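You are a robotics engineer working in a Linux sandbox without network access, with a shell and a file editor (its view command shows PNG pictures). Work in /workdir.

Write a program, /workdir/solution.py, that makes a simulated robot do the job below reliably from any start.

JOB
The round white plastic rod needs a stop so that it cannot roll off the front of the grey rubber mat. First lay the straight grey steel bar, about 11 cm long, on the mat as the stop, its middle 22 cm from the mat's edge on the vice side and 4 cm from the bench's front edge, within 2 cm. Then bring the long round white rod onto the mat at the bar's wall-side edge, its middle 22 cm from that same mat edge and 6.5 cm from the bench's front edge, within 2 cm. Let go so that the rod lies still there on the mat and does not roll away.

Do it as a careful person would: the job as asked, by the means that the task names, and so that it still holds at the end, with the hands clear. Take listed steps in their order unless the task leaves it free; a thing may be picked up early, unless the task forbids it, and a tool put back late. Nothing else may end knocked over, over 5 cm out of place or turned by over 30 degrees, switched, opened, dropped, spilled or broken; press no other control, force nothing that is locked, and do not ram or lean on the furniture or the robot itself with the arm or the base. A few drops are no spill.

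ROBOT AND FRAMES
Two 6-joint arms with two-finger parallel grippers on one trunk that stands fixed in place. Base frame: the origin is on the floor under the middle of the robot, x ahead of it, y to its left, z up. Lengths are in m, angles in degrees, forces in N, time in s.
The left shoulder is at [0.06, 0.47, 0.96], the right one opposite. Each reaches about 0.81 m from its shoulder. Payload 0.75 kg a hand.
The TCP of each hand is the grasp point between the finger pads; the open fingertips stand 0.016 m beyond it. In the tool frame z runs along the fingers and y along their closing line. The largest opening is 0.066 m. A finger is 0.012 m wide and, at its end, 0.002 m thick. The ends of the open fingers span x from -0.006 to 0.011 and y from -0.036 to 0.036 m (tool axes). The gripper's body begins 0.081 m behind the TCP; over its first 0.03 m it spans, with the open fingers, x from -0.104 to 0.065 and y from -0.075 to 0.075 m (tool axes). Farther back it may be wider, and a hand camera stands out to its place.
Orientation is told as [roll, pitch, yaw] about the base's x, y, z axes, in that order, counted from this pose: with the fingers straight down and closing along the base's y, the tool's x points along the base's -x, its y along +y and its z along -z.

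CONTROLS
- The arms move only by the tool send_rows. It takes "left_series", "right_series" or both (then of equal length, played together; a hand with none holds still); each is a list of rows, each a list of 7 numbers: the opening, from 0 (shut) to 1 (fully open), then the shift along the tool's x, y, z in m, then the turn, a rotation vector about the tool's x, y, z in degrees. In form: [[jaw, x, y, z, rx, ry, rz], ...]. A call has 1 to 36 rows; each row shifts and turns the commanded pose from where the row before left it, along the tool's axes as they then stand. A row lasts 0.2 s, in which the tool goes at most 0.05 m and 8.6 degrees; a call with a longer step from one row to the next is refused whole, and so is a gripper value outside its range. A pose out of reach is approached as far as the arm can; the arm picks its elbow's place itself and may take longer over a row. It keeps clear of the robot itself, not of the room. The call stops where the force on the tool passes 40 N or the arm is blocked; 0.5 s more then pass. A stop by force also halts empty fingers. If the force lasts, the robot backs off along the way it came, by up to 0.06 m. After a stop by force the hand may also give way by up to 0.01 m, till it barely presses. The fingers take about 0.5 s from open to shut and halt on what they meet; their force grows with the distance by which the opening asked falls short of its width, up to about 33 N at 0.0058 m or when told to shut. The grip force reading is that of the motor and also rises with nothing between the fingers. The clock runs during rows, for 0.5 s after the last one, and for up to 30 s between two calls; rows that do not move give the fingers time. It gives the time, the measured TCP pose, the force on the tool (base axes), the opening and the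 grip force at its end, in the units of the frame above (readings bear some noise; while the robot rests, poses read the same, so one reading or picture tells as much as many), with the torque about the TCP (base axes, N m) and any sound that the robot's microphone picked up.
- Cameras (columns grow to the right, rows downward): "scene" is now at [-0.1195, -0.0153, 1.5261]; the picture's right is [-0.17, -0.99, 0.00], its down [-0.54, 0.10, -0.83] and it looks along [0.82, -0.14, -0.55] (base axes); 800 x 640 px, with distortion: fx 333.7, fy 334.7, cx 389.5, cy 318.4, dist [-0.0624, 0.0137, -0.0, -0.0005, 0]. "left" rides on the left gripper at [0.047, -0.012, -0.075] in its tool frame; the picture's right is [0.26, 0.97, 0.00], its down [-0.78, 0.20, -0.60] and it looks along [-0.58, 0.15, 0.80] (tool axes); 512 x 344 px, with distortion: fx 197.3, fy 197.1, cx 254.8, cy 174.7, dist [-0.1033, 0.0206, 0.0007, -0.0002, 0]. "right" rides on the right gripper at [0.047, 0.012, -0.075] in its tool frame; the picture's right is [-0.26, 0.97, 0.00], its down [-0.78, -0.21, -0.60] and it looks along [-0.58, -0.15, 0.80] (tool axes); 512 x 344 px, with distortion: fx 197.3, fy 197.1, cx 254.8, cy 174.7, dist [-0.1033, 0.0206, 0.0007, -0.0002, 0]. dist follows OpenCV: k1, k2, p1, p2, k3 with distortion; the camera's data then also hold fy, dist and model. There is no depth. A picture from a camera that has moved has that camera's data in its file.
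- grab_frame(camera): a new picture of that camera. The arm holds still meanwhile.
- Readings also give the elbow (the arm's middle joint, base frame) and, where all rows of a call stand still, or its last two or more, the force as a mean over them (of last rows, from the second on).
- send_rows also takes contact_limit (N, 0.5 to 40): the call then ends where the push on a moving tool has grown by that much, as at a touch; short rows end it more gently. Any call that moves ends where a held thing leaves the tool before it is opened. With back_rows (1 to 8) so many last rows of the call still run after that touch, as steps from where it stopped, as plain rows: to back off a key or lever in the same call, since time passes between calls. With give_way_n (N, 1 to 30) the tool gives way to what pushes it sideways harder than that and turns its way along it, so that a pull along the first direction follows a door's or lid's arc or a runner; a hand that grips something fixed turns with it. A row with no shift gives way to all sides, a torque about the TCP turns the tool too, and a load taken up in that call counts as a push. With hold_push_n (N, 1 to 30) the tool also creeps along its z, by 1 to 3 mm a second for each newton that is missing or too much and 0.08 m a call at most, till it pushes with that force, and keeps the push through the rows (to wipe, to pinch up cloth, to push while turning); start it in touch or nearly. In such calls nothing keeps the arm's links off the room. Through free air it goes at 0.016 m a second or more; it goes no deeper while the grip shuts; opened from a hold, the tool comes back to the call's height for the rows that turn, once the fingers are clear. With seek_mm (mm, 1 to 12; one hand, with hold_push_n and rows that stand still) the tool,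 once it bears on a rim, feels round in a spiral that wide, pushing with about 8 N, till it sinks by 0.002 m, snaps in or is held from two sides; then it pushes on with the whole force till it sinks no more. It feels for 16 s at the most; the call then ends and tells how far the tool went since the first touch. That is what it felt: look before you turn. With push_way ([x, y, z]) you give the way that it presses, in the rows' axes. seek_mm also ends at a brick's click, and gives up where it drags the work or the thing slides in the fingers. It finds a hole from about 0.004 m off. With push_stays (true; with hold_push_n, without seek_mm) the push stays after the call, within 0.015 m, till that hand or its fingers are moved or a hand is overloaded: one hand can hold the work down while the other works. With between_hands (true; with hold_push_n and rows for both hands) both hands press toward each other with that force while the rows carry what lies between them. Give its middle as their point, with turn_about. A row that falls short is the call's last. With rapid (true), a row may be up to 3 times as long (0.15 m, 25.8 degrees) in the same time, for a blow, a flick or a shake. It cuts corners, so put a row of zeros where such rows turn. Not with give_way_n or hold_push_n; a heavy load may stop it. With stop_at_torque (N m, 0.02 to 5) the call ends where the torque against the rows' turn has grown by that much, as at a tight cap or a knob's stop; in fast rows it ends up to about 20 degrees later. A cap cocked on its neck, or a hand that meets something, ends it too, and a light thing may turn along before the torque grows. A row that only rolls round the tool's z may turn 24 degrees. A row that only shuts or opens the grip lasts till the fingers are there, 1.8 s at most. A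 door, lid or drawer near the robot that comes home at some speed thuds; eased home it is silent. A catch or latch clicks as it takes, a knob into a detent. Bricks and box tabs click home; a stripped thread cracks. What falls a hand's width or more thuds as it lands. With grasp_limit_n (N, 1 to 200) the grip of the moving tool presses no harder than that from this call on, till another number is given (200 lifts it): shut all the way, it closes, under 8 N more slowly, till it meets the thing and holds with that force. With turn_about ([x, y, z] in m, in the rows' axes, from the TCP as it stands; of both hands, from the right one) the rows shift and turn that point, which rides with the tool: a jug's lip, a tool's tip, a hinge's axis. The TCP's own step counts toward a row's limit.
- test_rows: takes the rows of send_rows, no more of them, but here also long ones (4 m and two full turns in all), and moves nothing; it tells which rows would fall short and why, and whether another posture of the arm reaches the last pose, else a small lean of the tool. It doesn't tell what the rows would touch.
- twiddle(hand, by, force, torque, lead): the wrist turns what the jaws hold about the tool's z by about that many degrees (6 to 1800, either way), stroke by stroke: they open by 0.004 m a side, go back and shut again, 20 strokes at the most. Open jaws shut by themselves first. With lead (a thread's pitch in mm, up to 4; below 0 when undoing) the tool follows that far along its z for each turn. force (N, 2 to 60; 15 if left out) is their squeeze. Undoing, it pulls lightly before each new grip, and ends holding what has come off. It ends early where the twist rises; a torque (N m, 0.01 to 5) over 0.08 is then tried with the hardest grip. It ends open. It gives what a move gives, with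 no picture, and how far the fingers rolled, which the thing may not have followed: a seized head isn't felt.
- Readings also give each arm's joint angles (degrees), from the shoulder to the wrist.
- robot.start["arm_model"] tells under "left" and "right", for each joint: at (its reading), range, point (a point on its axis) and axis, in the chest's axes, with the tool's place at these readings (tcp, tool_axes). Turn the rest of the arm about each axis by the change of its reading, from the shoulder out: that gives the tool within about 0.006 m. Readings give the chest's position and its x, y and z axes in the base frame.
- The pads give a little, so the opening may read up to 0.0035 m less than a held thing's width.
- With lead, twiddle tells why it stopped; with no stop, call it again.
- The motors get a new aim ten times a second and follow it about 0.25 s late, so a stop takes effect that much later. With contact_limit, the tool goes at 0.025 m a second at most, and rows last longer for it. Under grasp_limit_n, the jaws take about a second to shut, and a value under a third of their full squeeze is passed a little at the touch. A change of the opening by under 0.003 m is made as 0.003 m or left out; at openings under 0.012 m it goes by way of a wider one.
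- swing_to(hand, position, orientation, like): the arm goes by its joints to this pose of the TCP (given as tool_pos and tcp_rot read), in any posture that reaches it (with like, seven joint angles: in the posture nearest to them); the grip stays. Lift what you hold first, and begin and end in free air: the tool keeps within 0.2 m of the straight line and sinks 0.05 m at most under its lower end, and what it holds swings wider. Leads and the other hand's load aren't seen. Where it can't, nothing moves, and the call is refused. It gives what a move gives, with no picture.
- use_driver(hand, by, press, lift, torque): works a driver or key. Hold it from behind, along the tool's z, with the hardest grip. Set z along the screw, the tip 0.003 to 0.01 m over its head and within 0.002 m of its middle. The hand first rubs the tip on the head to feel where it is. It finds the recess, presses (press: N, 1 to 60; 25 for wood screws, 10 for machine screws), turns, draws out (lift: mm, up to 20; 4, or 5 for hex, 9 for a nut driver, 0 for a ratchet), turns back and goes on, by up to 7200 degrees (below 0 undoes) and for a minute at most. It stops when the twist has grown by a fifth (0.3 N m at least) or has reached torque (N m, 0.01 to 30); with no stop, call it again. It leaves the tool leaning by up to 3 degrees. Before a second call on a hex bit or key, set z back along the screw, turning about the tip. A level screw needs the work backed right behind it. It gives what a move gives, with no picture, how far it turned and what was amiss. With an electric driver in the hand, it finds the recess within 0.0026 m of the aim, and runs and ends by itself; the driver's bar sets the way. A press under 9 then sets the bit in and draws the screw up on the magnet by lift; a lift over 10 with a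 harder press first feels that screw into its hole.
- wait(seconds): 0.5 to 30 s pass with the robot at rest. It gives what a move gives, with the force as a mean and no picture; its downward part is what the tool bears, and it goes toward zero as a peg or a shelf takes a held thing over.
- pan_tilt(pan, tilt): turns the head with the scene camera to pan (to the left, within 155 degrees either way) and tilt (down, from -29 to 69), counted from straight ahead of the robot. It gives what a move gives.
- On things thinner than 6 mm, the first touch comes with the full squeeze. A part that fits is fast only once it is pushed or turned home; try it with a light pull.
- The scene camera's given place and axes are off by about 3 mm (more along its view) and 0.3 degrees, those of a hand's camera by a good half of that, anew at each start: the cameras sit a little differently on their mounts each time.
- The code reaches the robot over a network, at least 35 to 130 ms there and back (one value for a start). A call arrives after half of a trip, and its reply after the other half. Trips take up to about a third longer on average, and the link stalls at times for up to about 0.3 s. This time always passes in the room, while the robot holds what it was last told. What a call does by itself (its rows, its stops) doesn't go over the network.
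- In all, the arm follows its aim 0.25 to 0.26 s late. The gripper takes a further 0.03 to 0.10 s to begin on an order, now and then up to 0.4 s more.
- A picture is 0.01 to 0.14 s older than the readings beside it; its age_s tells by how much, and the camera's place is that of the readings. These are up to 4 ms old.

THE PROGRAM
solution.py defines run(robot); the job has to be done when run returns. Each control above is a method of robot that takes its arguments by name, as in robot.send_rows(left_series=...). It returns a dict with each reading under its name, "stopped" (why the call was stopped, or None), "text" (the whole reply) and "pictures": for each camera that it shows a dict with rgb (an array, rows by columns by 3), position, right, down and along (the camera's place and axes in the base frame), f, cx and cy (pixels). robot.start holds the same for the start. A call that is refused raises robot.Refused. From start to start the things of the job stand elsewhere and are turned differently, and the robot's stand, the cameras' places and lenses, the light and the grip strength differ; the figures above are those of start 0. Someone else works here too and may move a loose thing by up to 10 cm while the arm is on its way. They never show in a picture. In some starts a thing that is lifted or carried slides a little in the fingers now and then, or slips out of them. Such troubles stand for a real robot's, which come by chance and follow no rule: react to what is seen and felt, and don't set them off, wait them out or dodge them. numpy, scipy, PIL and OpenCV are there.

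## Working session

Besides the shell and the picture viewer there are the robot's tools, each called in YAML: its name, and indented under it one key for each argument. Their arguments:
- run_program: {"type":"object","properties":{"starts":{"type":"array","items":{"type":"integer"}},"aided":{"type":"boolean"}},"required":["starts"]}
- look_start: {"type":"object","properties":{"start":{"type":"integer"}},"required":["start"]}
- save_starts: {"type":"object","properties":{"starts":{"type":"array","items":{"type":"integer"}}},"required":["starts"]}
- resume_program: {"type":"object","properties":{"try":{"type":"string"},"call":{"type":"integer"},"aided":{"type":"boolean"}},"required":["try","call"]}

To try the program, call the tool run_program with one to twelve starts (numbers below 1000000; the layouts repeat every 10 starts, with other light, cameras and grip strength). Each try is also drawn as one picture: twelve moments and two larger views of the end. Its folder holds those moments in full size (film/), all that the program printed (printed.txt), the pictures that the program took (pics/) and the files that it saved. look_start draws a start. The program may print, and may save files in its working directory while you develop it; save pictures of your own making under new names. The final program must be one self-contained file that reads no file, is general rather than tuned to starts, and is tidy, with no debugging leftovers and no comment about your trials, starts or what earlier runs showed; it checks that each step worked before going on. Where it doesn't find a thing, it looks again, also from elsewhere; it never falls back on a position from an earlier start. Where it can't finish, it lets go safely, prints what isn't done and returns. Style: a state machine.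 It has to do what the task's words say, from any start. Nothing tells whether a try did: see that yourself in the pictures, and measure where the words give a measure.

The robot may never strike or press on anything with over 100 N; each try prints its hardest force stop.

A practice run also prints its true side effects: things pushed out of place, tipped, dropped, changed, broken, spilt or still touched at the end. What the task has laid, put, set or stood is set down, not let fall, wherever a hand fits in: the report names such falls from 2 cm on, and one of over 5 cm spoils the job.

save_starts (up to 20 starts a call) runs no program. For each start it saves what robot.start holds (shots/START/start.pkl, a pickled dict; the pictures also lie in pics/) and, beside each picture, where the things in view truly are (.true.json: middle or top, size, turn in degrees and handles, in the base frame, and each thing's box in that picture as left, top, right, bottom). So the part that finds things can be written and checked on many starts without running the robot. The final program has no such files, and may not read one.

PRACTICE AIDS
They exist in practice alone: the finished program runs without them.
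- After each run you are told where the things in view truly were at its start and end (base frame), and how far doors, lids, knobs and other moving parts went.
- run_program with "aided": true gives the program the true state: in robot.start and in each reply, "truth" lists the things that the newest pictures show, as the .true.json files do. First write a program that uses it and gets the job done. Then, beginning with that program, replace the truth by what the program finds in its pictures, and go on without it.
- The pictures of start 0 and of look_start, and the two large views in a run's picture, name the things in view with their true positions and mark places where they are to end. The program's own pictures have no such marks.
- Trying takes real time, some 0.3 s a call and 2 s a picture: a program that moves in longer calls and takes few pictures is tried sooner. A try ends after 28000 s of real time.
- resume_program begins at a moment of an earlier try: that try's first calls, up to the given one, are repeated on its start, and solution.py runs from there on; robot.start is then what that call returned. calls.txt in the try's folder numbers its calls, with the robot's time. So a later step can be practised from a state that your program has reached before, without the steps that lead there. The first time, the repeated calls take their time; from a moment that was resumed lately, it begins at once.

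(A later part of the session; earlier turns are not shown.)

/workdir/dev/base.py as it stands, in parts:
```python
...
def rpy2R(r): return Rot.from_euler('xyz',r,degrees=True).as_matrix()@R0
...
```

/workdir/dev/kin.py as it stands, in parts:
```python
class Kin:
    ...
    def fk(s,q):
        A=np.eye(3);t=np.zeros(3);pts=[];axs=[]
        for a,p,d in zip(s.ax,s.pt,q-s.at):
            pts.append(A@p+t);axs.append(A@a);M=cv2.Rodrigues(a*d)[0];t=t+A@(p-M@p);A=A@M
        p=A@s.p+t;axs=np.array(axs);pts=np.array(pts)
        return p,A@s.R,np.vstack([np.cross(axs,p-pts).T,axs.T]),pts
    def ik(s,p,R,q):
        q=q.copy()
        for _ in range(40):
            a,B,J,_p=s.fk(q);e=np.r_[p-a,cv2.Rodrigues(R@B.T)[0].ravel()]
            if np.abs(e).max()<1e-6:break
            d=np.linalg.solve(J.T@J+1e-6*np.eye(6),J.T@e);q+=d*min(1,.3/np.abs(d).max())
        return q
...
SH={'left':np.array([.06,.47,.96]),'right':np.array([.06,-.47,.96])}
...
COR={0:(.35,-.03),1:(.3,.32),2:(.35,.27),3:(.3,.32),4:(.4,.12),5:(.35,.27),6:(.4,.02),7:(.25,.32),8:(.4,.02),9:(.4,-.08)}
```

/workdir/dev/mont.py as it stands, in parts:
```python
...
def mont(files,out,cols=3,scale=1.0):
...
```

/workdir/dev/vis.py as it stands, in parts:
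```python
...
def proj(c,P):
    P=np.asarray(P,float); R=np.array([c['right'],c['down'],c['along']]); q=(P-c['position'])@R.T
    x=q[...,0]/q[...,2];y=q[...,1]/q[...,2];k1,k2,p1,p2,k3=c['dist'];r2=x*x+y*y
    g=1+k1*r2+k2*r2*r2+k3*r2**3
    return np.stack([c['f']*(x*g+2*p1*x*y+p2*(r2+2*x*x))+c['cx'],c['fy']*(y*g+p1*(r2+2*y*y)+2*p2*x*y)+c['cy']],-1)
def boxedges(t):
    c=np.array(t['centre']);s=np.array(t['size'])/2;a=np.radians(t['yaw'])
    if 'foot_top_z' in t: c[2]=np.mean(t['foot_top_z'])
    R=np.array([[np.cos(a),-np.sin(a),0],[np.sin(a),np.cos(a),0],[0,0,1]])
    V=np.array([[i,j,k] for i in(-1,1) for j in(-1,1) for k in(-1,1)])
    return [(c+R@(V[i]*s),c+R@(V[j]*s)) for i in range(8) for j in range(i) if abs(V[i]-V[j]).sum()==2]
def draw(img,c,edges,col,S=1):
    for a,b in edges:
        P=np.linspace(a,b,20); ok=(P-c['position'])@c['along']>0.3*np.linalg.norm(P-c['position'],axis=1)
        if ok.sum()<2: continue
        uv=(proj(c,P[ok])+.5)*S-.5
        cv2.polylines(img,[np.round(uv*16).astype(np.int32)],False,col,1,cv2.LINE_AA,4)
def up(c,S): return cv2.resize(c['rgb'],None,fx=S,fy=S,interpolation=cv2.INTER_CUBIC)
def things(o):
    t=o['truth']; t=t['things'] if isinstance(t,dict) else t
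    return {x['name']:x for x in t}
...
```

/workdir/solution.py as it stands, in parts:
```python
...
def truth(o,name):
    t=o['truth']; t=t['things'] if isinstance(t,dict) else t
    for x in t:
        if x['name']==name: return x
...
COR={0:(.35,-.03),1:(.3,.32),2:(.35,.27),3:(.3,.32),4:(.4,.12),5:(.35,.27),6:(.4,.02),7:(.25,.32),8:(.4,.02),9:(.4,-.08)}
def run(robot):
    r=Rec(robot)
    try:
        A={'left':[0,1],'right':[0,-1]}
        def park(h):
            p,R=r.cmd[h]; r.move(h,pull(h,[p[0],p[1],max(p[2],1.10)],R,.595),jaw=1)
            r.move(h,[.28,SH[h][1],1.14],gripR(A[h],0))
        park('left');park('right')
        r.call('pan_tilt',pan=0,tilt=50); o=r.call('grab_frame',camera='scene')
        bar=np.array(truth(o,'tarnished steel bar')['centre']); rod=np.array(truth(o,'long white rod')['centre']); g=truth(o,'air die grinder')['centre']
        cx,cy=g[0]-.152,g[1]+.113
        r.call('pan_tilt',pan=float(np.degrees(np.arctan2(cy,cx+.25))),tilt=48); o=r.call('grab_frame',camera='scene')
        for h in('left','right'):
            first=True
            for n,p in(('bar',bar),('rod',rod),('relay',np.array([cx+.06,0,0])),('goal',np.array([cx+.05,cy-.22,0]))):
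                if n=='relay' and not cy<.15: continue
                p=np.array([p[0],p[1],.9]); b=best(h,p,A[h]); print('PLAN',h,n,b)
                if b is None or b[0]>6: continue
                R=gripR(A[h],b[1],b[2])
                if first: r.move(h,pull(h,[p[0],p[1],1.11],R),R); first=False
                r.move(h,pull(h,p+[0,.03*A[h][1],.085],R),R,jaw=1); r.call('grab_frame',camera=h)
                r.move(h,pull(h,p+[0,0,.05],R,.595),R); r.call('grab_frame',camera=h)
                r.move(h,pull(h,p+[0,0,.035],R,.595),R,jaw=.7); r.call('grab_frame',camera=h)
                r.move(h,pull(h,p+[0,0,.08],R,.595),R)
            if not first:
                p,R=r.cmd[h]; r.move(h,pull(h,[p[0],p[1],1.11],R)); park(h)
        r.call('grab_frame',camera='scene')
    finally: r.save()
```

```bash
cd /workdir; cat > /tmp/a.py <<'EOF'
import sys; sys.path.insert(0,'dev')
from vis import *; from mont import mont
ims=[]
for s in (0,9,7,4):
    L=pickle.load(open(f'runs/003_start{s}/log.pkl','rb'))
    ims.append(L[6][2]['pictures']['scene']['rgb'][60:420])
mont(ims,'pics/m.png',2)
L=pickle.load(open(f'runs/003_start1/log.pkl','rb'))
for i,(n,k,o) in enumerate(L[:22]):
    t=things(o).get('tarnished steel bar') if 'truth' in o else None
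    print(i,n,o.get('left_tool_pos'),t and t['centre'])
EOF
python3 /tmp/a.py
```

```text
0 start [0.286, 0.3059, 1.1701] [0.423, 0.394, 0.889]
1 send_rows [0.2859, 0.3058, 1.1701] [0.423, 0.394, 0.889]
2 send_rows [0.2813, 0.4703, 1.138] [0.423, 0.394, 0.889]
3 send_rows [0.2811, 0.4707, 1.1378] [0.423, 0.394, 0.889]
4 send_rows [0.2809, 0.4707, 1.1376] [0.423, 0.394, 0.889]
5 pan_tilt [0.2808, 0.4707, 1.1376] [0.423, 0.394, 0.889]
6 grab_frame None [0.423, 0.394, 0.889]
7 pan_tilt [0.2808, 0.4708, 1.1375] [0.423, 0.394, 0.889]
8 grab_frame None [0.423, 0.394, 0.889]
9 send_rows [0.4191, 0.393, 1.1075] [0.423, 0.394, 0.889]
10 send_rows [0.4234, 0.4233, 0.9877] [0.423, 0.394, 0.889]
11 grab_frame None [0.423, 0.394, 0.889]
12 send_rows [0.424, 0.3954, 0.9556] [0.375, 0.432, 0.889]
13 grab_frame None [0.37, 0.436, 0.889]
14 send_rows [0.4241, 0.3949, 0.9394] [0.361, 0.443, 0.889]
15 grab_frame None [0.361, 0.443, 0.889]
16 send_rows [0.421, 0.3949, 0.9685] [0.361, 0.443, 0.889]
17 send_rows [0.3245, 0.4502, 0.9812] [0.361, 0.443, 0.889]
18 grab_frame None [0.361, 0.443, 0.889]
19 send_rows [0.3225, 0.4206, 0.9531] [0.361, 0.443, 0.889]
20 grab_frame None [0.361, 0.443, 0.889]
21 send_rows [0.3242, 0.42, 0.9387] [0.361, 0.443, 0.889]
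```

View /workdir/pics/m.png

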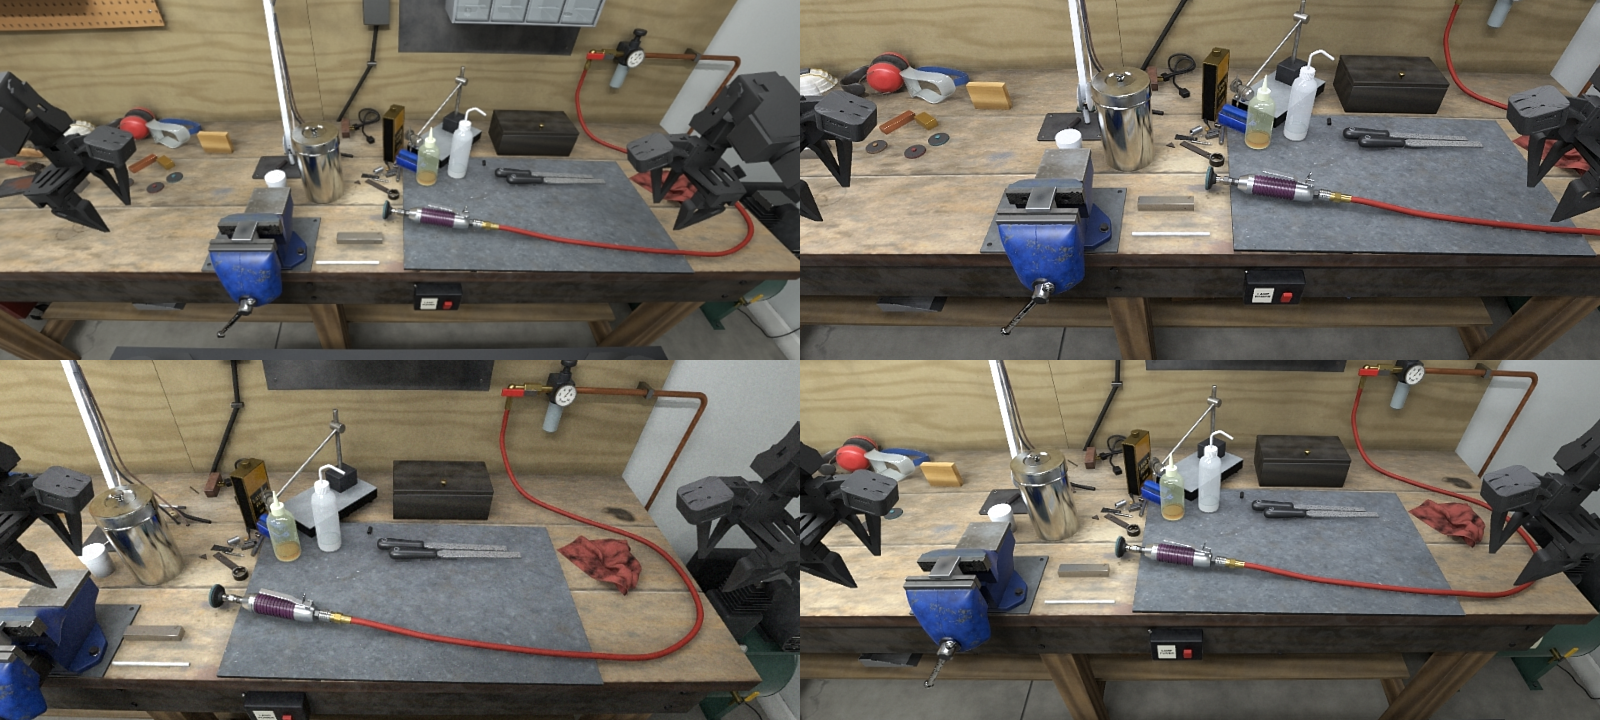

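```bash
cd /workdir; python3 - <<'EOF'
s=open('solution.py').read()
s=s.replace("g=truth(o,'air die grinder')['centre']","g=truth(robot.start,'air die grinder')['centre']")
s=s.replace("def run(robot):","def print(*a): pass\ndef run(robot):")
open('solution.py','w').write(s)
EOF
```

```text
(no output)
```

run_program:
  starts: [0,4,6,8,9]
  aided: true

```text
start 0: the program ran to its end; ended at 82 s after 66 calls; force stops 0; side effects: none; picture: runs/004_start0/film.png
truly, at the start (base frame, m): tarnished steel bar middle [0.451, 0.075, 0.889], turned -90.0 degrees; rubber bench mat top [0.425, -0.31, 0.888], turned -90.0 degrees; long white rod middle [0.376, 0.1, 0.884], turned -90.0 degrees; throttle safety catch middle [0.493, -0.187, 0.948], turned to -0.0 degrees (shut 0.0, open 65.0); aluminium workpiece middle [0.33, 0.285, 1.023], turned -90.0 degrees; throttle lever middle [0.501, -0.149, 0.942], turned to -0.0 degrees (shut 0.0, open 10.0); coupler locking sleeve middle [0.484, -0.226, 0.908], slid to -0.0 (shut 0.0, open 0.005); air hose coupler middle [0.48, -0.247, 0.908], turned -12.0 degrees; vice jaw middle [0.318, 0.288, 0.955], slid to -0.0004 (shut -0.036, open 0.07); air die grinder middle [0.502, -0.143, 0.912], turned -12.0 degrees; vice handle middle [0.224, 0.288, 0.933], turned to -39.4 degrees (shut 0.0, open 360.0); fine buffing disc middle [0.535, 0.007, 0.909], turned -12.0 degrees; grinder spindle middle [0.531, -0.014, 0.909], turned to 0.0 degrees (shut 0.0, open 360.0); lamp power switch middle [0.329, -0.15, 0.767], turned to 14.0 degrees (shut -14.0, open 14.0); vice tommy bar middle [0.221, 0.33, 0.882], slid to -0.0 (shut 0.0, open 0.132); rag can lid middle [0.65, 0.19, 1.064], turned -90.0 degrees
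truly, at the end (base frame, m): tarnished steel bar middle [0.451, 0.075, 0.889], turned -90.0 degrees; rubber bench mat top [0.425, -0.31, 0.888], turned -90.0 degrees; long white rod middle [0.376, 0.1, 0.884], turned -90.0 degrees; aluminium workpiece middle [0.33, 0.285, 1.023], turned -90.0 degrees; vice jaw middle [0.318, 0.288, 0.955], slid to -0.0004 (shut -0.036, open 0.07); vice handle middle [0.224, 0.288, 0.933], turned to -39.4 degrees (shut 0.0, open 360.0); vice tommy bar middle [0.221, 0.33, 0.882], slid to -0.0 (shut 0.0, open 0.132); air hose coupler middle [0.48, -0.247, 0.908], turned -12.0 degrees; coupler locking sleeve middle [0.484, -0.226, 0.908], slid to -0.0 (shut 0.0, open 0.005); rubber bench mat middle [0.581, -0.394, 0.884], turned -91.0 degrees; throttle safety catch middle [0.493, -0.187, 0.948], turned to -0.0 degrees (shut 0.0, open 65.0); chalk jar lid middle [0.643, 0.321, 0.933], turned -90.0 degrees; throttle lever middle [0.501, -0.149, 0.942], turned to -0.0 degrees (shut 0.0, open 10.0)
truly, parts that move: throttle safety catch turns from 0 (shut) to 65 (open) degrees: -0 at the start, -0 to -0 on the way, -0 at the end; throttle lever turns from 0 (shut) to 10 (open) degrees: -0 at the start, -0 to -0 on the way, -0 at the end; coupler locking sleeve slides from 0 (shut) to 5 (open) mm: -0 at the start, -0 to -0 on the way, -0 at the end; vice jaw slides from -36 (shut) to 70 (open) mm: -0.4 at the start, -0.4 to -0.4 on the way, -0.4 at the end; vice handle turns from 0 (shut) to 360 (open) degrees: -39.4 at the start, -39.4 to -39.4 on the way, -39.4 at the end; grinder spindle turns from 0 (shut) to 360 (open) degrees: 0 at the start, 0 to 0 on the way, 0 at the end; lamp power switch turns from -14 (shut) to 14 (open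) degrees: 14 at the start, 14 to 14 on the way, 14 at the end; vice tommy bar slides from 0 (shut) to 132 (open) mm: -0 at the start, -0 to -0 on the way, -0 at the end

start 4: the program ran to its end; ended at 64 s after 52 calls; force stops 0; side effects: none; picture: runs/004_start4/film.png
truly, at the start (base frame, m): tarnished steel bar middle [0.526, 0.238, 0.889], turned -90.0 degrees; rubber bench mat top [0.475, -0.16, 0.888], turned -90.0 degrees; long white rod middle [0.433, 0.232, 0.884], turned -90.0 degrees; air hose coupler middle [0.53, -0.097, 0.908], turned -12.0 degrees; throttle safety catch middle [0.543, -0.037, 0.948], turned to -0.0 degrees (shut 0.0, open 65.0); coupler locking sleeve middle [0.534, -0.076, 0.908], slid to -0.0 (shut 0.0, open 0.005); throttle lever middle [0.551, 0.001, 0.942], turned to -0.0 degrees (shut 0.0, open 10.0); aluminium workpiece middle [0.38, 0.435, 1.023], turned -90.0 degrees; air die grinder middle [0.552, 0.006, 0.912], turned -12.0 degrees; vice jaw middle [0.369, 0.437, 0.955], slid to -0.0004 (shut -0.036, open 0.07); vice handle middle [0.274, 0.438, 0.933], turned to -39.4 degrees (shut 0.0, open 360.0); lamp power switch middle [0.379, 0.0, 0.767], turned to 14.0 degrees (shut -14.0, open 14.0); grinder spindle middle [0.581, 0.136, 0.909], turned to 0.0 degrees (shut 0.0, open 360.0); fine buffing disc middle [0.585, 0.157, 0.909], turned -12.0 degrees; vice tommy bar middle [0.272, 0.48, 0.882], slid to -0.0 (shut 0.0, open 0.132); rubber bench mat middle [0.63, -0.245, 0.884], turned -91.0 degrees
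truly, at the end (base frame, m): tarnished steel bar middle [0.526, 0.238, 0.889], turned -90.0 degrees; rubber bench mat top [0.475, -0.16, 0.888], turned -90.0 degrees; long white rod middle [0.433, 0.232, 0.884], turned -90.0 degrees; aluminium workpiece middle [0.38, 0.435, 1.023], turned -90.0 degrees; vice jaw middle [0.369, 0.437, 0.955], slid to -0.0004 (shut -0.036, open 0.07); vice handle middle [0.274, 0.438, 0.933], turned to -39.4 degrees (shut 0.0, open 360.0); vice tommy bar middle [0.272, 0.48, 0.882], slid to -0.0 (shut 0.0, open 0.132); rag can lid middle [0.7, 0.339, 1.064], turned -90.0 degrees
truly, parts that move: throttle safety catch turns from 0 (shut) to 65 (open) degrees: -0 at the start, -0 to -0 on the way, -0 at the end; coupler locking sleeve slides from 0 (shut) to 5 (open) mm: -0 at the start, -0 to -0 on the way, -0 at the end; throttle lever turns from 0 (shut) to 10 (open) degrees: -0 at the start, -0 to -0 on the way, -0 at the end; vice jaw slides from -36 (shut) to 70 (open) mm: -0.4 at the start, -0.4 to -0.4 on the way, -0.4 at the end; vice handle turns from 0 (shut) to 360 (open) degrees: -39.4 at the start, -39.4 to -39.4 on the way, -39.4 at the end; lamp power switch turns from -14 (shut) to 14 (open) degrees: 14 at the start, 14 to 14 on the way, 14 at the end; grinder spindle turns from 0 (shut) to 360 (open) degrees: 0 at the start, 0 to 0 on the way, 0 at the end; vice tommy bar slides from 0 (shut) to 132 (open) mm: -0 at the start, -0 to -0 on the way, -0 at the end

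start 6: the program ran to its end; ended at 65 s after 52 calls; force stops 0; side effects: none; picture: runs/004_start6/film.png
truly, at the start (base frame, m): tarnished steel bar middle [0.51, 0.093, 0.889], turned -90.0 degrees; rubber bench mat top [0.475, -0.26, 0.888], turned -90.0 degrees; long white rod middle [0.445, 0.113, 0.884], turned -90.0 degrees; throttle safety catch middle [0.543, -0.137, 0.948], turned to -0.0 degrees (shut 0.0, open 65.0); air hose coupler middle [0.53, -0.197, 0.908], turned -12.0 degrees; coupler locking sleeve middle [0.534, -0.176, 0.908], slid to -0.0 (shut 0.0, open 0.005); throttle lever middle [0.551, -0.099, 0.942], turned to -0.0 degrees (shut 0.0, open 10.0); air die grinder middle [0.552, -0.093, 0.912], turned -12.0 degrees; lamp power switch middle [0.379, -0.1, 0.767], turned to 14.0 degrees (shut -14.0, open 14.0); vice tommy bar middle [0.271, 0.38, 0.882], slid to -0.0 (shut 0.0, open 0.132); aluminium workpiece middle [0.38, 0.335, 1.023], turned -90.0 degrees; grinder spindle middle [0.581, 0.036, 0.909], turned to 0.0 degrees (shut 0.0, open 360.0); vice jaw middle [0.368, 0.338, 0.955], slid to -0.0004 (shut -0.036, open 0.07); fine buffing disc middle [0.585, 0.057, 0.909], turned -12.0 degrees; vice handle middle [0.274, 0.338, 0.933], turned to -39.4 degrees (shut 0.0, open 360.0); rubber bench mat middle [0.631, -0.344, 0.884], turned -91.0 degrees
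truly, at the end (base frame, m): tarnished steel bar middle [0.513, 0.16, 0.889], turned -90.0 degrees; rubber bench mat top [0.475, -0.26, 0.888], turned -90.0 degrees; long white rod middle [0.445, 0.113, 0.884], turned -90.0 degrees; aluminium workpiece middle [0.38, 0.335, 1.023], turned -90.0 degrees; vice jaw middle [0.368, 0.338, 0.955], slid to -0.0004 (shut -0.036, open 0.07); vice handle middle [0.274, 0.338, 0.933], turned to -39.4 degrees (shut 0.0, open 360.0); vice tommy bar middle [0.271, 0.38, 0.882], slid to -0.0 (shut 0.0, open 0.132); air hose coupler middle [0.53, -0.197, 0.908], turned -12.0 degrees; rubber bench mat middle [0.631, -0.344, 0.884], turned -91.0 degrees; coupler locking sleeve middle [0.534, -0.176, 0.908], slid to -0.0 (shut 0.0, open 0.005)
truly, parts that move: throttle safety catch turns from 0 (shut) to 65 (open) degrees: -0 at the start, -0 to -0 on the way, -0 at the end; coupler locking sleeve slides from 0 (shut) to 5 (open) mm: -0 at the start, -0 to -0 on the way, -0 at the end; throttle lever turns from 0 (shut) to 10 (open) degrees: -0 at the start, -0 to -0 on the way, -0 at the end; lamp power switch turns from -14 (shut) to 14 (open) degrees: 14 at the start, 14 to 14 on the way, 14 at the end; vice tommy bar slides from 0 (shut) to 132 (open) mm: -0 at the start, -0 to -0 on the way, -0 at the end; grinder spindle turns from 0 (shut) to 360 (open) degrees: 0 at the start, 0 to 0 on the way, 0 at the end; vice jaw slides from -36 (shut) to 70 (open) mm: -0.4 at the start, -0.4 to -0.4 on the way, -0.4 at the end; vice handle turns from 0 (shut) to 360 (open) degrees: -39.4 at the start, -39.4 to -39.4 on the way, -39.4 at the end

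start 8: the program ran to its end; ended at 71 s after 59 calls; force stops 0; side effects: none; picture: runs/004_start8/film.png
truly, at the start (base frame, m): tarnished steel bar middle [0.45, 0.152, 0.889], turned -90.0 degrees; rubber bench mat top [0.475, -0.26, 0.888], turned -90.0 degrees; long white rod middle [0.42, 0.109, 0.884], turned -90.0 degrees; aluminium workpiece middle [0.38, 0.335, 1.023], turned -90.0 degrees; vice jaw middle [0.368, 0.338, 0.955], slid to -0.0004 (shut -0.036, open 0.07); vice handle middle [0.274, 0.338, 0.933], turned to -39.4 degrees (shut 0.0, open 360.0); fine buffing disc middle [0.585, 0.057, 0.909], turned -12.0 degrees; grinder spindle middle [0.581, 0.036, 0.909], turned to 0.0 degrees (shut 0.0, open 360.0); throttle safety catch middle [0.543, -0.137, 0.948], turned to -0.0 degrees (shut 0.0, open 65.0); throttle lever middle [0.551, -0.099, 0.942], turned to -0.0 degrees (shut 0.0, open 10.0); air die grinder middle [0.552, -0.093, 0.912], turned -12.0 degrees; coupler locking sleeve middle [0.534, -0.176, 0.908], slid to -0.0 (shut 0.0, open 0.005); air hose coupler middle [0.53, -0.197, 0.908], turned -12.0 degrees; vice tommy bar middle [0.271, 0.38, 0.882], slid to -0.0 (shut 0.0, open 0.132); lamp power switch middle [0.379, -0.1, 0.767], turned to 14.0 degrees (shut -14.0, open 14.0); steel bushing middle [0.675, 0.038, 0.888], turned -90.0 degrees
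truly, at the end (base frame, m): tarnished steel bar middle [0.45, 0.152, 0.889], turned -90.0 degrees; rubber bench mat top [0.475, -0.26, 0.888], turned -90.0 degrees; long white rod middle [0.42, 0.109, 0.884], turned -90.0 degrees; aluminium workpiece middle [0.38, 0.335, 1.023], turned -90.0 degrees; vice jaw middle [0.368, 0.338, 0.955], slid to -0.0004 (shut -0.036, open 0.07); vice handle middle [0.274, 0.338, 0.933], turned to -39.4 degrees (shut 0.0, open 360.0); vice tommy bar middle [0.271, 0.38, 0.882], slid to -0.0 (shut 0.0, open 0.132); air hose coupler middle [0.53, -0.197, 0.908], turned -12.0 degrees; rubber bench mat middle [0.631, -0.344, 0.884], turned -91.0 degrees
truly, parts that move: vice jaw slides from -36 (shut) to 70 (open) mm: -0.4 at the start, -0.4 to -0.4 on the way, -0.4 at the end; vice handle turns from 0 (shut) to 360 (open) degrees: -39.4 at the start, -39.4 to -39.4 on the way, -39.4 at the end; grinder spindle turns from 0 (shut) to 360 (open) degrees: 0 at the start, 0 to 0 on the way, 0 at the end; throttle safety catch turns from 0 (shut) to 65 (open) degrees: -0 at the start, -0 to -0 on the way, -0 at the end; throttle lever turns from 0 (shut) to 10 (open) degrees: -0 at the start, -0 to -0 on the way, -0 at the end; coupler locking sleeve slides from 0 (shut) to 5 (open) mm: -0 at the start, -0 to -0 on the way, -0 at the end; vice tommy bar slides from 0 (shut) to 132 (open) mm: -0 at the start, -0 to -0 on the way, -0 at the end; lamp power switch turns from -14 (shut) to 14 (open) degrees: 14 at the start, 14 to 14 on the way, 14 at the end

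start 9: the program ran to its end; ended at 71 s after 59 calls; force stops 0; side effects: none; picture: runs/004_start9/film.png
truly, at the start (base frame, m): tarnished steel bar middle [0.528, 0.048, 0.889], turned -90.0 degrees; rubber bench mat top [0.475, -0.36, 0.888], turned -90.0 degrees; long white rod middle [0.447, 0.036, 0.884], turned -90.0 degrees; throttle lever middle [0.551, -0.199, 0.942], turned to -0.0 degrees (shut 0.0, open 10.0); coupler locking sleeve middle [0.534, -0.276, 0.908], slid to -0.0 (shut 0.0, open 0.005); air hose coupler middle [0.53, -0.297, 0.908], turned -12.0 degrees; air die grinder middle [0.552, -0.194, 0.912], turned -12.0 degrees; medium buffing disc middle [0.722, 0.665, 0.885], turned -90.0 degrees; lamp power switch middle [0.379, -0.2, 0.767], turned to 14.0 degrees (shut -14.0, open 14.0); grinder spindle middle [0.581, -0.064, 0.909], turned to 0.0 degrees (shut 0.0, open 360.0); aluminium workpiece middle [0.38, 0.235, 1.023], turned -90.0 degrees; vice tommy bar middle [0.271, 0.28, 0.882], slid to -0.0 (shut 0.0, open 0.132); vice jaw middle [0.368, 0.237, 0.955], slid to -0.0004 (shut -0.036, open 0.07); fine buffing disc middle [0.585, -0.043, 0.909], turned -12.0 degrees; coarse buffing disc middle [0.745, 0.775, 0.885], turned -90.0 degrees; fine buffing disc middle [0.772, 0.625, 0.885], turned -90.0 degrees
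truly, at the end (base frame, m): tarnished steel bar middle [0.528, 0.048, 0.889], turned -90.0 degrees; rubber bench mat top [0.475, -0.36, 0.888], turned -90.0 degrees; long white rod middle [0.447, 0.036, 0.884], turned -90.0 degrees; aluminium workpiece middle [0.38, 0.235, 1.023], turned -90.0 degrees; vice jaw middle [0.368, 0.237, 0.955], slid to -0.0004 (shut -0.036, open 0.07); vice handle middle [0.274, 0.238, 0.933], turned to -39.4 degrees (shut 0.0, open 360.0); vice tommy bar middle [0.271, 0.28, 0.882], slid to -0.0 (shut 0.0, open 0.132); air hose coupler middle [0.53, -0.297, 0.908], turned -12.0 degrees; coupler locking sleeve middle [0.534, -0.276, 0.908], slid to -0.0 (shut 0.0, open 0.005); throttle safety catch middle [0.543, -0.237, 0.948], turned to -0.0 degrees (shut 0.0, open 65.0); throttle lever middle [0.551, -0.199, 0.942], turned to -0.0 degrees (shut 0.0, open 10.0); rubber bench mat middle [0.63, -0.445, 0.884], turned -91.0 degrees
truly, parts that move: throttle lever turns from 0 (shut) to 10 (open) degrees: -0 at the start, -0 to -0 on the way, -0 at the end; coupler locking sleeve slides from 0 (shut) to 5 (open) mm: -0 at the start, -0 to -0 on the way, -0 at the end; lamp power switch turns from -14 (shut) to 14 (open) degrees: 14 at the start, 14 to 14 on the way, 14 at the end; grinder spindle turns from 0 (shut) to 360 (open) degrees: 0 at the start, 0 to 0 on the way, 0 at the end; vice tommy bar slides from 0 (shut) to 132 (open) mm: -0 at the start, -0 to -0 on the way, -0 at the end; vice jaw slides from -36 (shut) to 70 (open) mm: -0.4 at the start, -0.4 to -0.4 on the way, -0.4 at the end; vice handle turns from 0 (shut) to 360 (open) degrees: -39.4 at the start, -39.4 to -39.4 on the way, -39.4 at the end; throttle safety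 catch turns from 0 (shut) to 65 (open) degrees: -0 at the start, -0 to -0 on the way, -0 at the end
```

```bash
cd /workdir
cat > /tmp/a.py <<'EOF'
import sys; sys.path.insert(0,'dev')
exec(open('dev/base.py').read()+open('dev/kin.py').read())
import glob
runs=[f'runs/003_start{s}' for s in(1,2,3,5,7)]+[f'runs/004_start{s}' for s in(0,4,6,8,9)]
np.set_printoptions(precision=2,suppress=True,linewidth=200)
D=[]
for ri,f in enumerate(runs):
    L=pickle.load(open(f+'/log.pkl','rb')); st=L[0][2]
    for h in('left','right'):
        K=Kin(st,h); p=np.array(st[h+'_tool_pos']);R=rpy2R(st[h+'_tcp_rot']);qp=K.q(st,h); fe=[]; rows=[]
        for n,k,o in L[1:]:
            if n!='send_rows' or h+'_series' not in k: continue
            path=[]
            for r in k[h+'_series']:
                p=p+R@r[1:4];R=R@Rot.from_rotvec(r[4:],degrees=True).as_matrix(); path.append((p,R))
            q=K.q(o,h);a,B,J,pts=K.fk(q); fe.append(np.linalg.norm(a-o[h+'_tool_pos']))
            dp=p-o[h+'_tool_pos']; dR=R@rpy2R(o[h+'_tcp_rot']).T
            qc=K.ik(a+dp,dR@B,q); 
            qb=K.ik(path[max(0,len(path)-4)][0]+a-o[h+'_tool_pos'],path[max(0,len(path)-4)][1],q) if len(path)>3 else qp
            rows.append(np.r_[np.degrees(qc-q),np.degrees(q-qp),np.degrees(qc-qb),np.hypot(*(a-SH[h])[:2]),ri,h=='left']); qp=q
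        rows=np.array(rows); D.append(rows)
        out=[]
        for j in range(6):
            for sg in(1,-1):
                m=(rows[:,6+j]*sg>.5)&(rows[:,12+j]*sg>.2)
                out.append(np.median(rows[m,j]) if m.any() else np.nan)
        print(f[-6:],h[0],'fk err %.1f'%(1000*max(fe)),np.array(out))
D=np.vstack(D)
for j in range(6):
  for sg in(1,-1):
    m=(D[:,6+j]*sg>.5)&(D[:,12+j]*sg>.2); A=np.c_[np.ones(m.sum()),D[m,18]-.5]; c=np.linalg.lstsq(A,D[m,j],rcond=None)[0]
    print(j,sg,m.sum(),c,'sd %.2f'%np.std(D[m,j]-A@c))
EOF
python3 /tmp/a.py
```

```text
start1 l fk err 0.6 [ 0.13  0.19  0.34 -0.74  0.21 -0.57   nan   nan -0.05 -0.24  0.11  0.02]
start1 r fk err 0.8 [-0.08 -0.01 -0.01 -1.04 -0.54 -0.31  0.84  0.74  0.16  0.22  0.07 -0.12]
start2 l fk err 0.7 [ 0.13 -0.07  0.22 -1.37  0.51  0.07   nan   nan -0.17 -0.54  0.1  -0.05]
start2 r fk err 0.8 [-0.05 -0.23  0.15 -0.45  0.15 -1.04  0.92  0.39  0.24 -0.06  0.24 -0.19]
start3 l fk err 0.9 [ 0.22  0.2   0.48 -0.64  0.34 -0.36   nan   nan  0.06 -0.42  0.27  0.25]
start3 r fk err 0.6 [-0.21 -0.08 -0.3  -0.51  0.5  -0.69  1.08  0.11  0.38 -0.63  0.12 -0.23]
start5 l fk err 0.8 [ 0.2   0.22  0.32 -1.57  0.9  -0.3    nan   nan  0.15 -0.54  0.02  0.09]
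start5 r fk err 0.7 [ 0.29  1.86  1.11 -0.66 -0.53 -1.93 -0.09 -1.74  0.49  0.01  0.26  1.44]
start7 l fk err 0.7 [-0.05 -0.2   0.64 -0.33  0.29 -0.67   nan   nan  0.33 -0.28 -0.   -0.15]
start7 r fk err 0.6 [-0.16 -0.37 -0.07 -1.27  0.25 -1.52  1.01 -0.1   0.29 -0.15  0.2  -0.3 ]
start0 l fk err 0.9 [ 0.11  0.71  0.61 -0.77  0.36 -0.33  0.12 -0.75  0.25 -0.3   0.3   0.59]
start0 r fk err 1.1 [ 0.25  0.18  0.2  -1.65  0.77 -0.12  0.2   0.03 -0.   -0.49  0.09 -0.  ]
start4 l fk err 1.2 [ 0.26  0.69  0.35 -1.14  0.35 -0.08  0.12 -0.83  0.15 -0.27  0.32  0.47]
start4 r fk err 1.0 [ 0.2   0.49  0.34 -1.06  0.62 -0.37  0.   -0.37  0.23 -0.88  0.25  0.08]
start6 l fk err 1.1 [-0.1  -1.01  0.14 -1.37 -0.23 -1.16  1.4   0.84  0.54  0.03  0.09 -0.36]
start6 r fk err 1.1 [ 0.14  0.47  0.4  -0.66  0.29 -0.47 -0.04 -0.68  0.29 -0.76  0.18  0.42]
start8 l fk err 0.8 [ 0.15  0.12  0.75 -1.2   0.22 -0.23  0.26 -1.14  0.13 -0.58  0.2  -0.09]
start8 r fk err 0.7 [ 0.2   0.07  0.49 -2.03  0.3   0.12  0.22 -0.21 -0.11 -0.27  0.03  0.24]
start9 l fk err 0.8 [ 0.04 -0.39 -0.17 -2.58  0.3  -0.59  1.    0.66  0.16 -0.44  0.19 -0.57]
start9 r fk err 1.1 [ 0.16  0.15  0.24 -1.68  0.19  0.04  0.14 -0.14  0.18 -0.54  0.26  0.05]
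0 1 82 [0.1  0.25] sd 0.23
0 -1 69 [-0.02 -1.78] sd 0.60
1 1 140 [ 0.34 -1.28] sd 0.39
1 -1 78 [-1.94 -4.95] sd 0.35
2 1 114 [0.45 0.88] sd 0.50
2 -1 134 [-0.44  0.61] sd 0.68
3 1 23 [ 0.53 -0.09] sd 0.53
3 -1 36 [-0.05  1.73] sd 0.54
4 1 126 [ 0.09 -0.9 ] sd 0.34
4 -1 125 [-0.37 -0.55] sd 0.33
5 1 112 [ 0.17 -0.25] sd 0.17
5 -1 86 [-0.06 -1.01] sd 0.51
```

```bash
cd /workdir; cat > /tmp/a.py <<'EOF'
import sys; sys.path.insert(0,'dev')
from vis import *; from mont import mont
from scipy.spatial.transform import Rotation as Rot
COR={0:(.35,-.03),1:(.3,.32),2:(.35,.27),3:(.3,.32),4:(.4,.12),5:(.35,.27),6:(.4,.02),7:(.25,.32),8:(.4,.02),9:(.4,-.08)}
ims=[]
for f,s,idx in (('004',9,(11,13,15,18,20,22)),('004',8,(11,15,22)),('003',7,(11,15,22))):
    L=pickle.load(open(f'runs/{f}_start{s}/log.pkl','rb')); k=COR[s]
    T=things(L[0][2])
    for i in idx:
        T.update(things(L[i][2]))
        E=boxedges(T['tarnished steel bar'])+boxedges(T['long white rod'])+boxedges(dict(centre=[k[0]+.2305,k[1]-.3645,0.884],size=[.712,.465,.008],yaw=-91))
        c=list(L[i][2]['pictures'].values())[0]; im=c['rgb'].copy(); draw(im,c,E,(255,0,0)); ims.append(im)
mont(ims,'pics/m.png',3)
EOF
python3 /tmp/a.py
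```

```text
(no output)
```

View /workdir/pics/m.png

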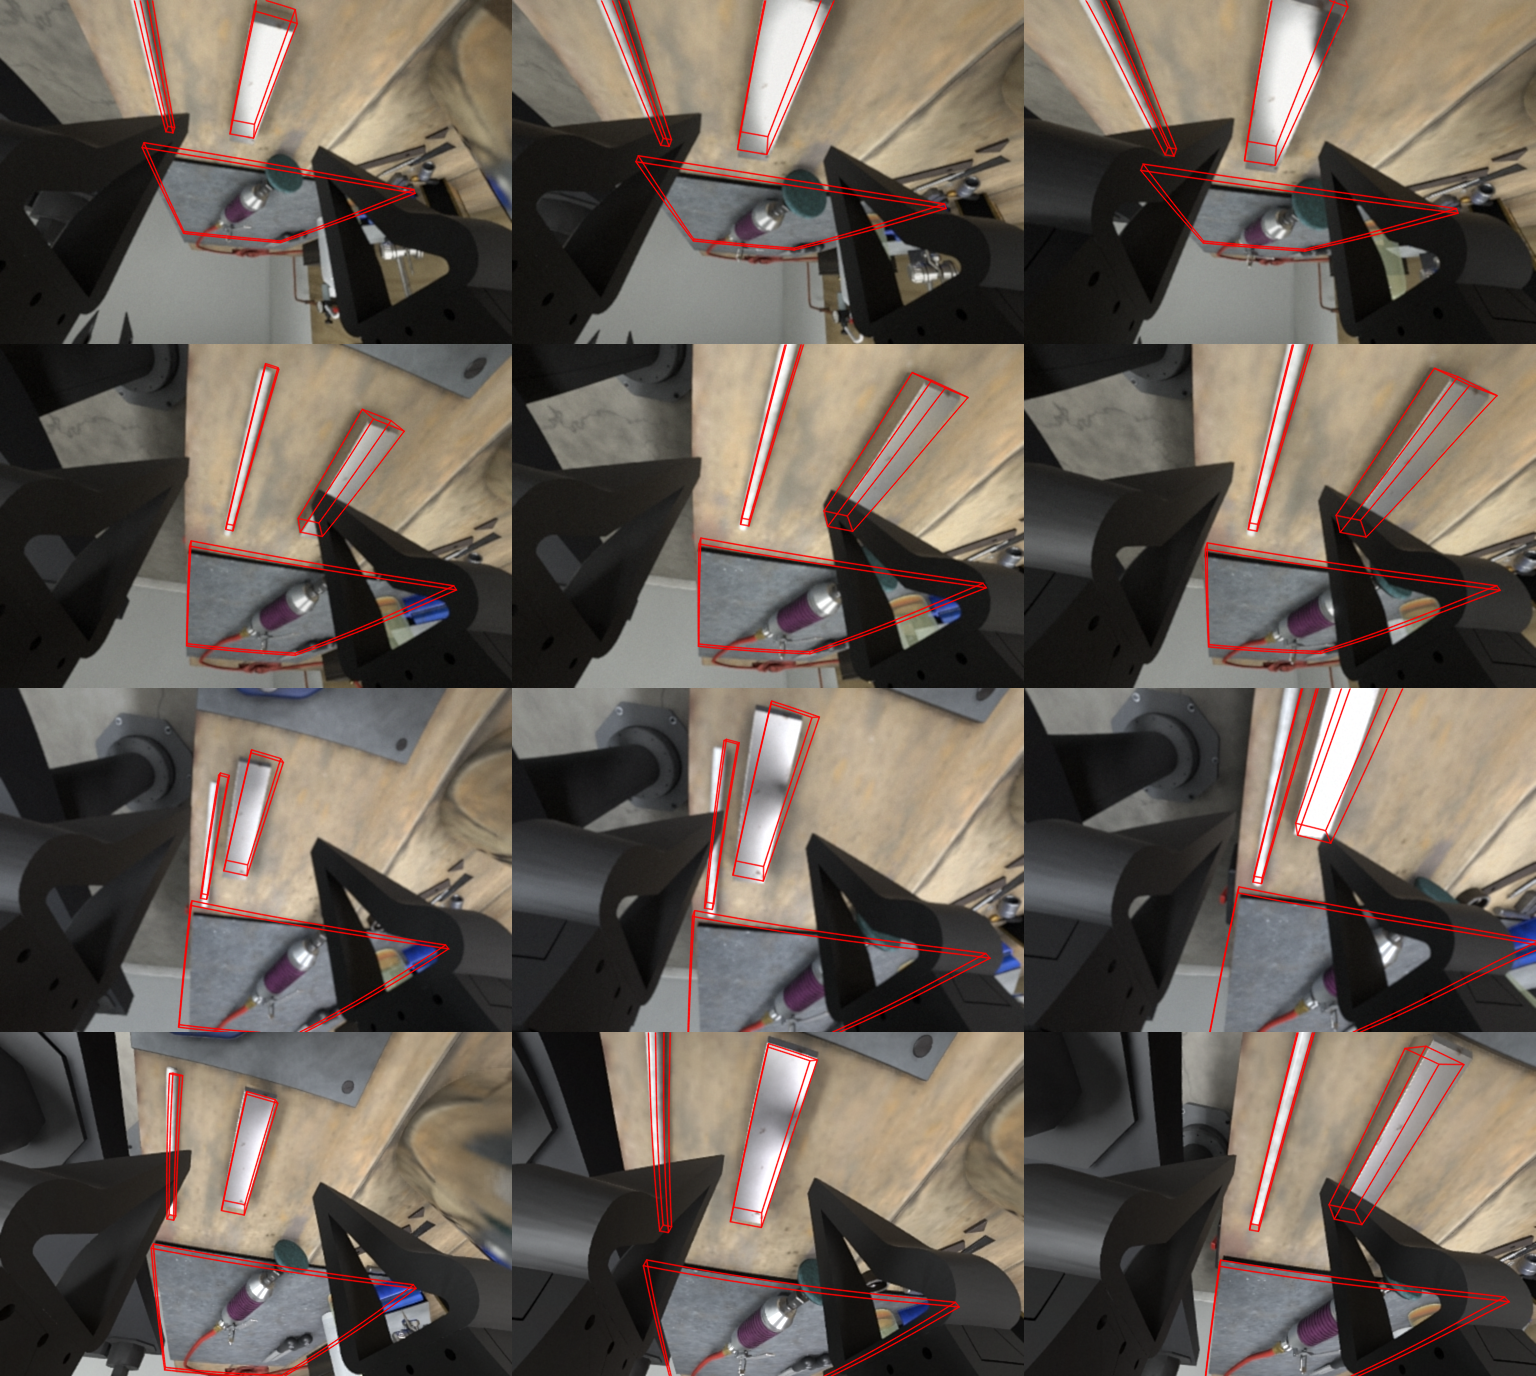

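```bash
cd /workdir; cat > /tmp/a.py <<'EOF'
import sys; sys.path.insert(0,'dev')
exec(open('dev/base.py').read())
from vis import *; from mont import mont
F=[np.array([(-.006,0,.016),(.006,0,.016),(.006,.002,.016),(-.006,.002,.016),(-.016,0,-.05),(.016,0,-.05),(.016,.034,-.03),(-.016,.034,-.03)]),
   np.array([(.017,.004,-.028),(.017,.06,-.028),(.028,.004,-.037),(.028,.06,-.037),(.028,0,-.07),(.028,.06,-.07),(-.016,0,-.07),(-.016,.06,-.028)])]
ims=[]
for f,i,h in (('002_start1',15,'left'),('002_start1',17,'left'),('002_start1',22,'left'),('003_start1',40,'right')):
    L=pickle.load(open(f'runs/{f}/log.pkl','rb')); c=L[i][2]['pictures'][h]; o=L[i-1][2]
    p=np.array(o[h+'_tool_pos']);R=rpy2R(o[h+'_tcp_rot']);w=o[h+'_grip_width']
    S=1.6; im=(255*(up(c,S)/255)**.55).astype(np.uint8)
    for sg in(1,-1):
        for k,V in enumerate(F):
            W=V*[1,sg,1]+[0,sg*w/2,0]; E=[(p+R@a,p+R@b) for a in W for b in W]
            P=np.vstack([np.linspace(a,b,10) for a,b in E]); ok=(P-c['position'])@c['along']>0.3*np.linalg.norm(P-c['position'],axis=1)
            hull=cv2.convexHull(np.round((proj(c,P[ok])+.5)*S-.5).astype(np.int32)); cv2.polylines(im,[hull],True,[(255,0,0),(0,255,0)][k])
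    ims.append(im)
mont(ims,'pics/m.png',2)
EOF
python3 /tmp/a.py
```

```text
(no output)
```

View /workdir/pics/m.png

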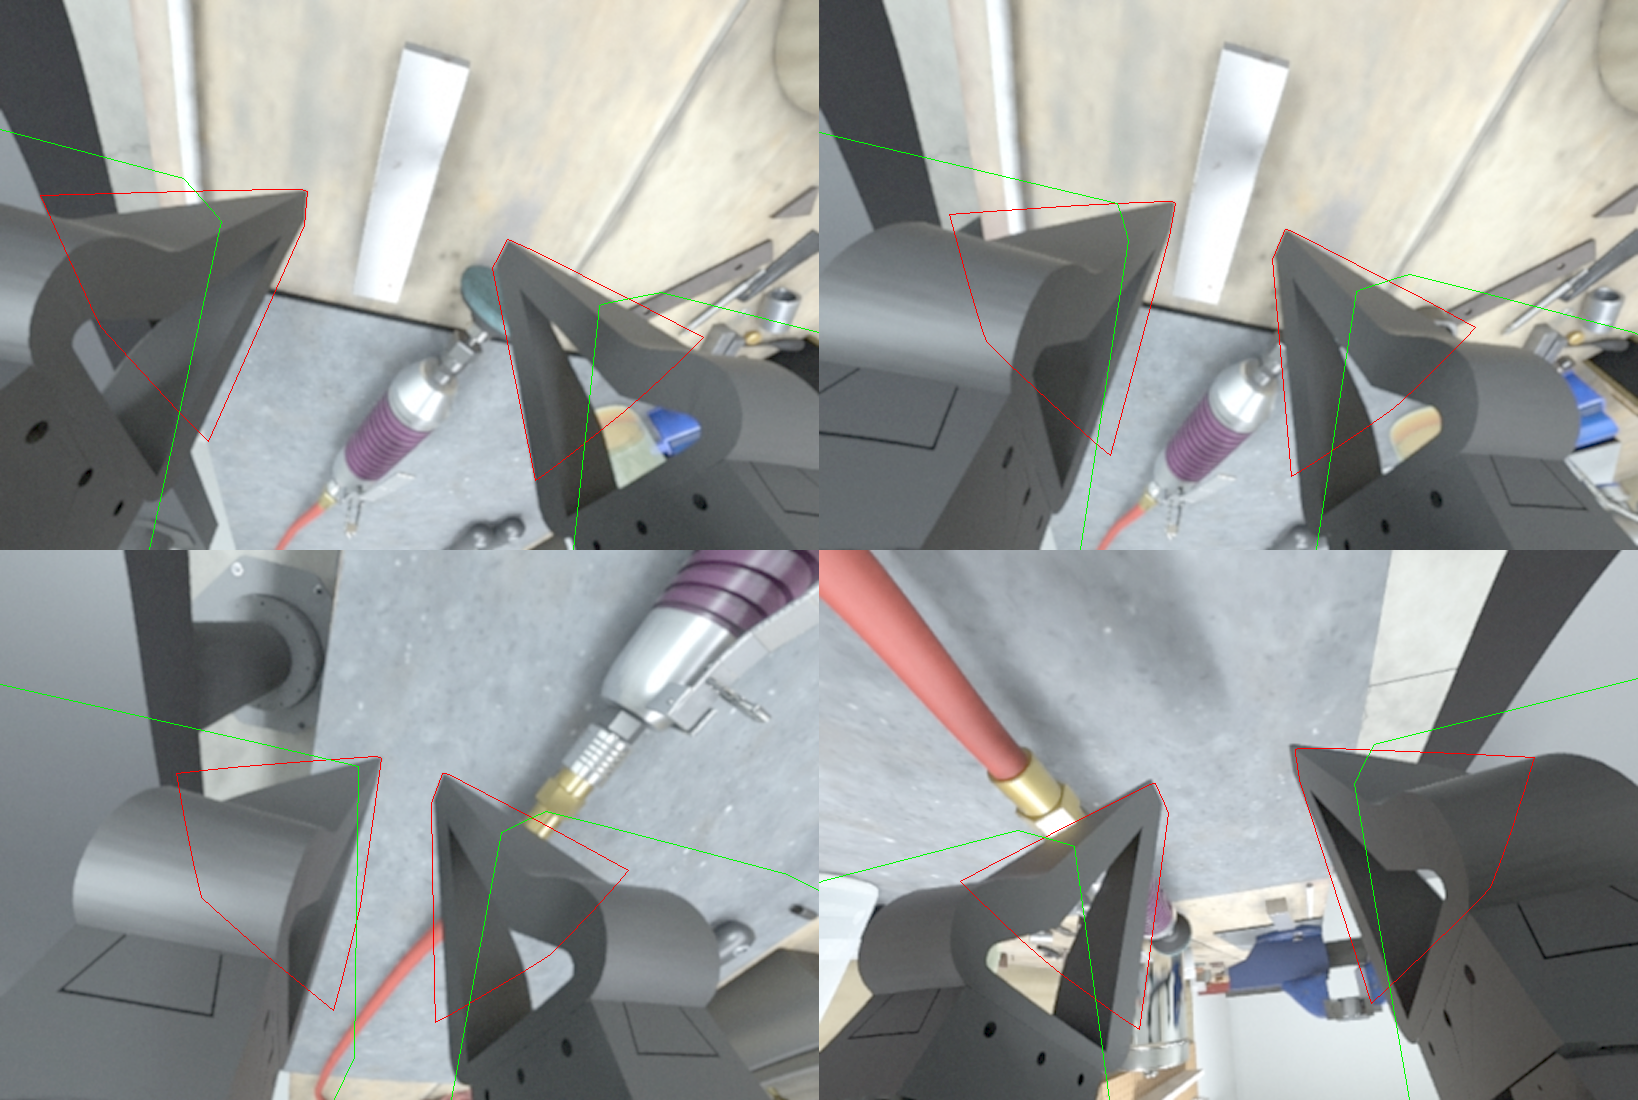

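```bash
cd /workdir; cat > /tmp/a.py <<'EOF'
import sys; sys.path.insert(0,'dev')
exec(open('dev/base.py').read())
from vis import *
L=pickle.load(open(f'runs/002_start1/log.pkl','rb'))
A=[];B=[]
for i,sg,xs,y0,y1 in((15,-1,range(130,186,4),110,140),(15,1,range(326,372,3),140,200),(17,-1,range(160,216,4),115,145),(17,1,range(300,345,3),135,190),(37,-1,range(175,232,4),120,160),(37,1,range(284,325,3),130,190)):
    c=L[i][2]['pictures']['left']; o=L[i-1][2]; R=rpy2R(o['left_tcp_rot']); g=c['rgb'].astype(float).mean(2)
    pts=[]
    for x in xs:
        col=g[y0:y1,x]; d=col[:-2]-col[2:]; k=np.argmax(d); 
        if 0<k<len(d)-1: pts.append((x,y0+1+k+.5*(d[k-1]-d[k+1])/(d[k-1]-2*d[k]+d[k+1])))
    K=np.array([[c['f'],0,c['cx']],[0,c['fy'],c['cy']],[0,0,1]]); n=cv2.undistortPoints(np.array([pts],float),K,c['dist']).reshape(-1,2)
    vx,vy,x0,y0_=cv2.fitLine(n.astype(np.float32),cv2.DIST_L1,0,.001,.001).ravel()
    N=np.cross([x0,y0_,1],[vx,vy,0])@np.array([c['right'],c['down'],c['along']])@R; N/=np.linalg.norm(N)
    A.append([N[0],sg*N[1]]);B.append(N[2])
s=np.linalg.lstsq(np.array(A),B,rcond=None)[0];print('dx,dy per unit height',s,np.array(A)@s-B)
EOF
python3 /tmp/a.py
```

```text
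dx,dy per unit height [0.21083143 0.42621212] [ 0.00057432 -0.00037261 -0.0011252  -0.00155479  0.00027408  0.00220266]
```

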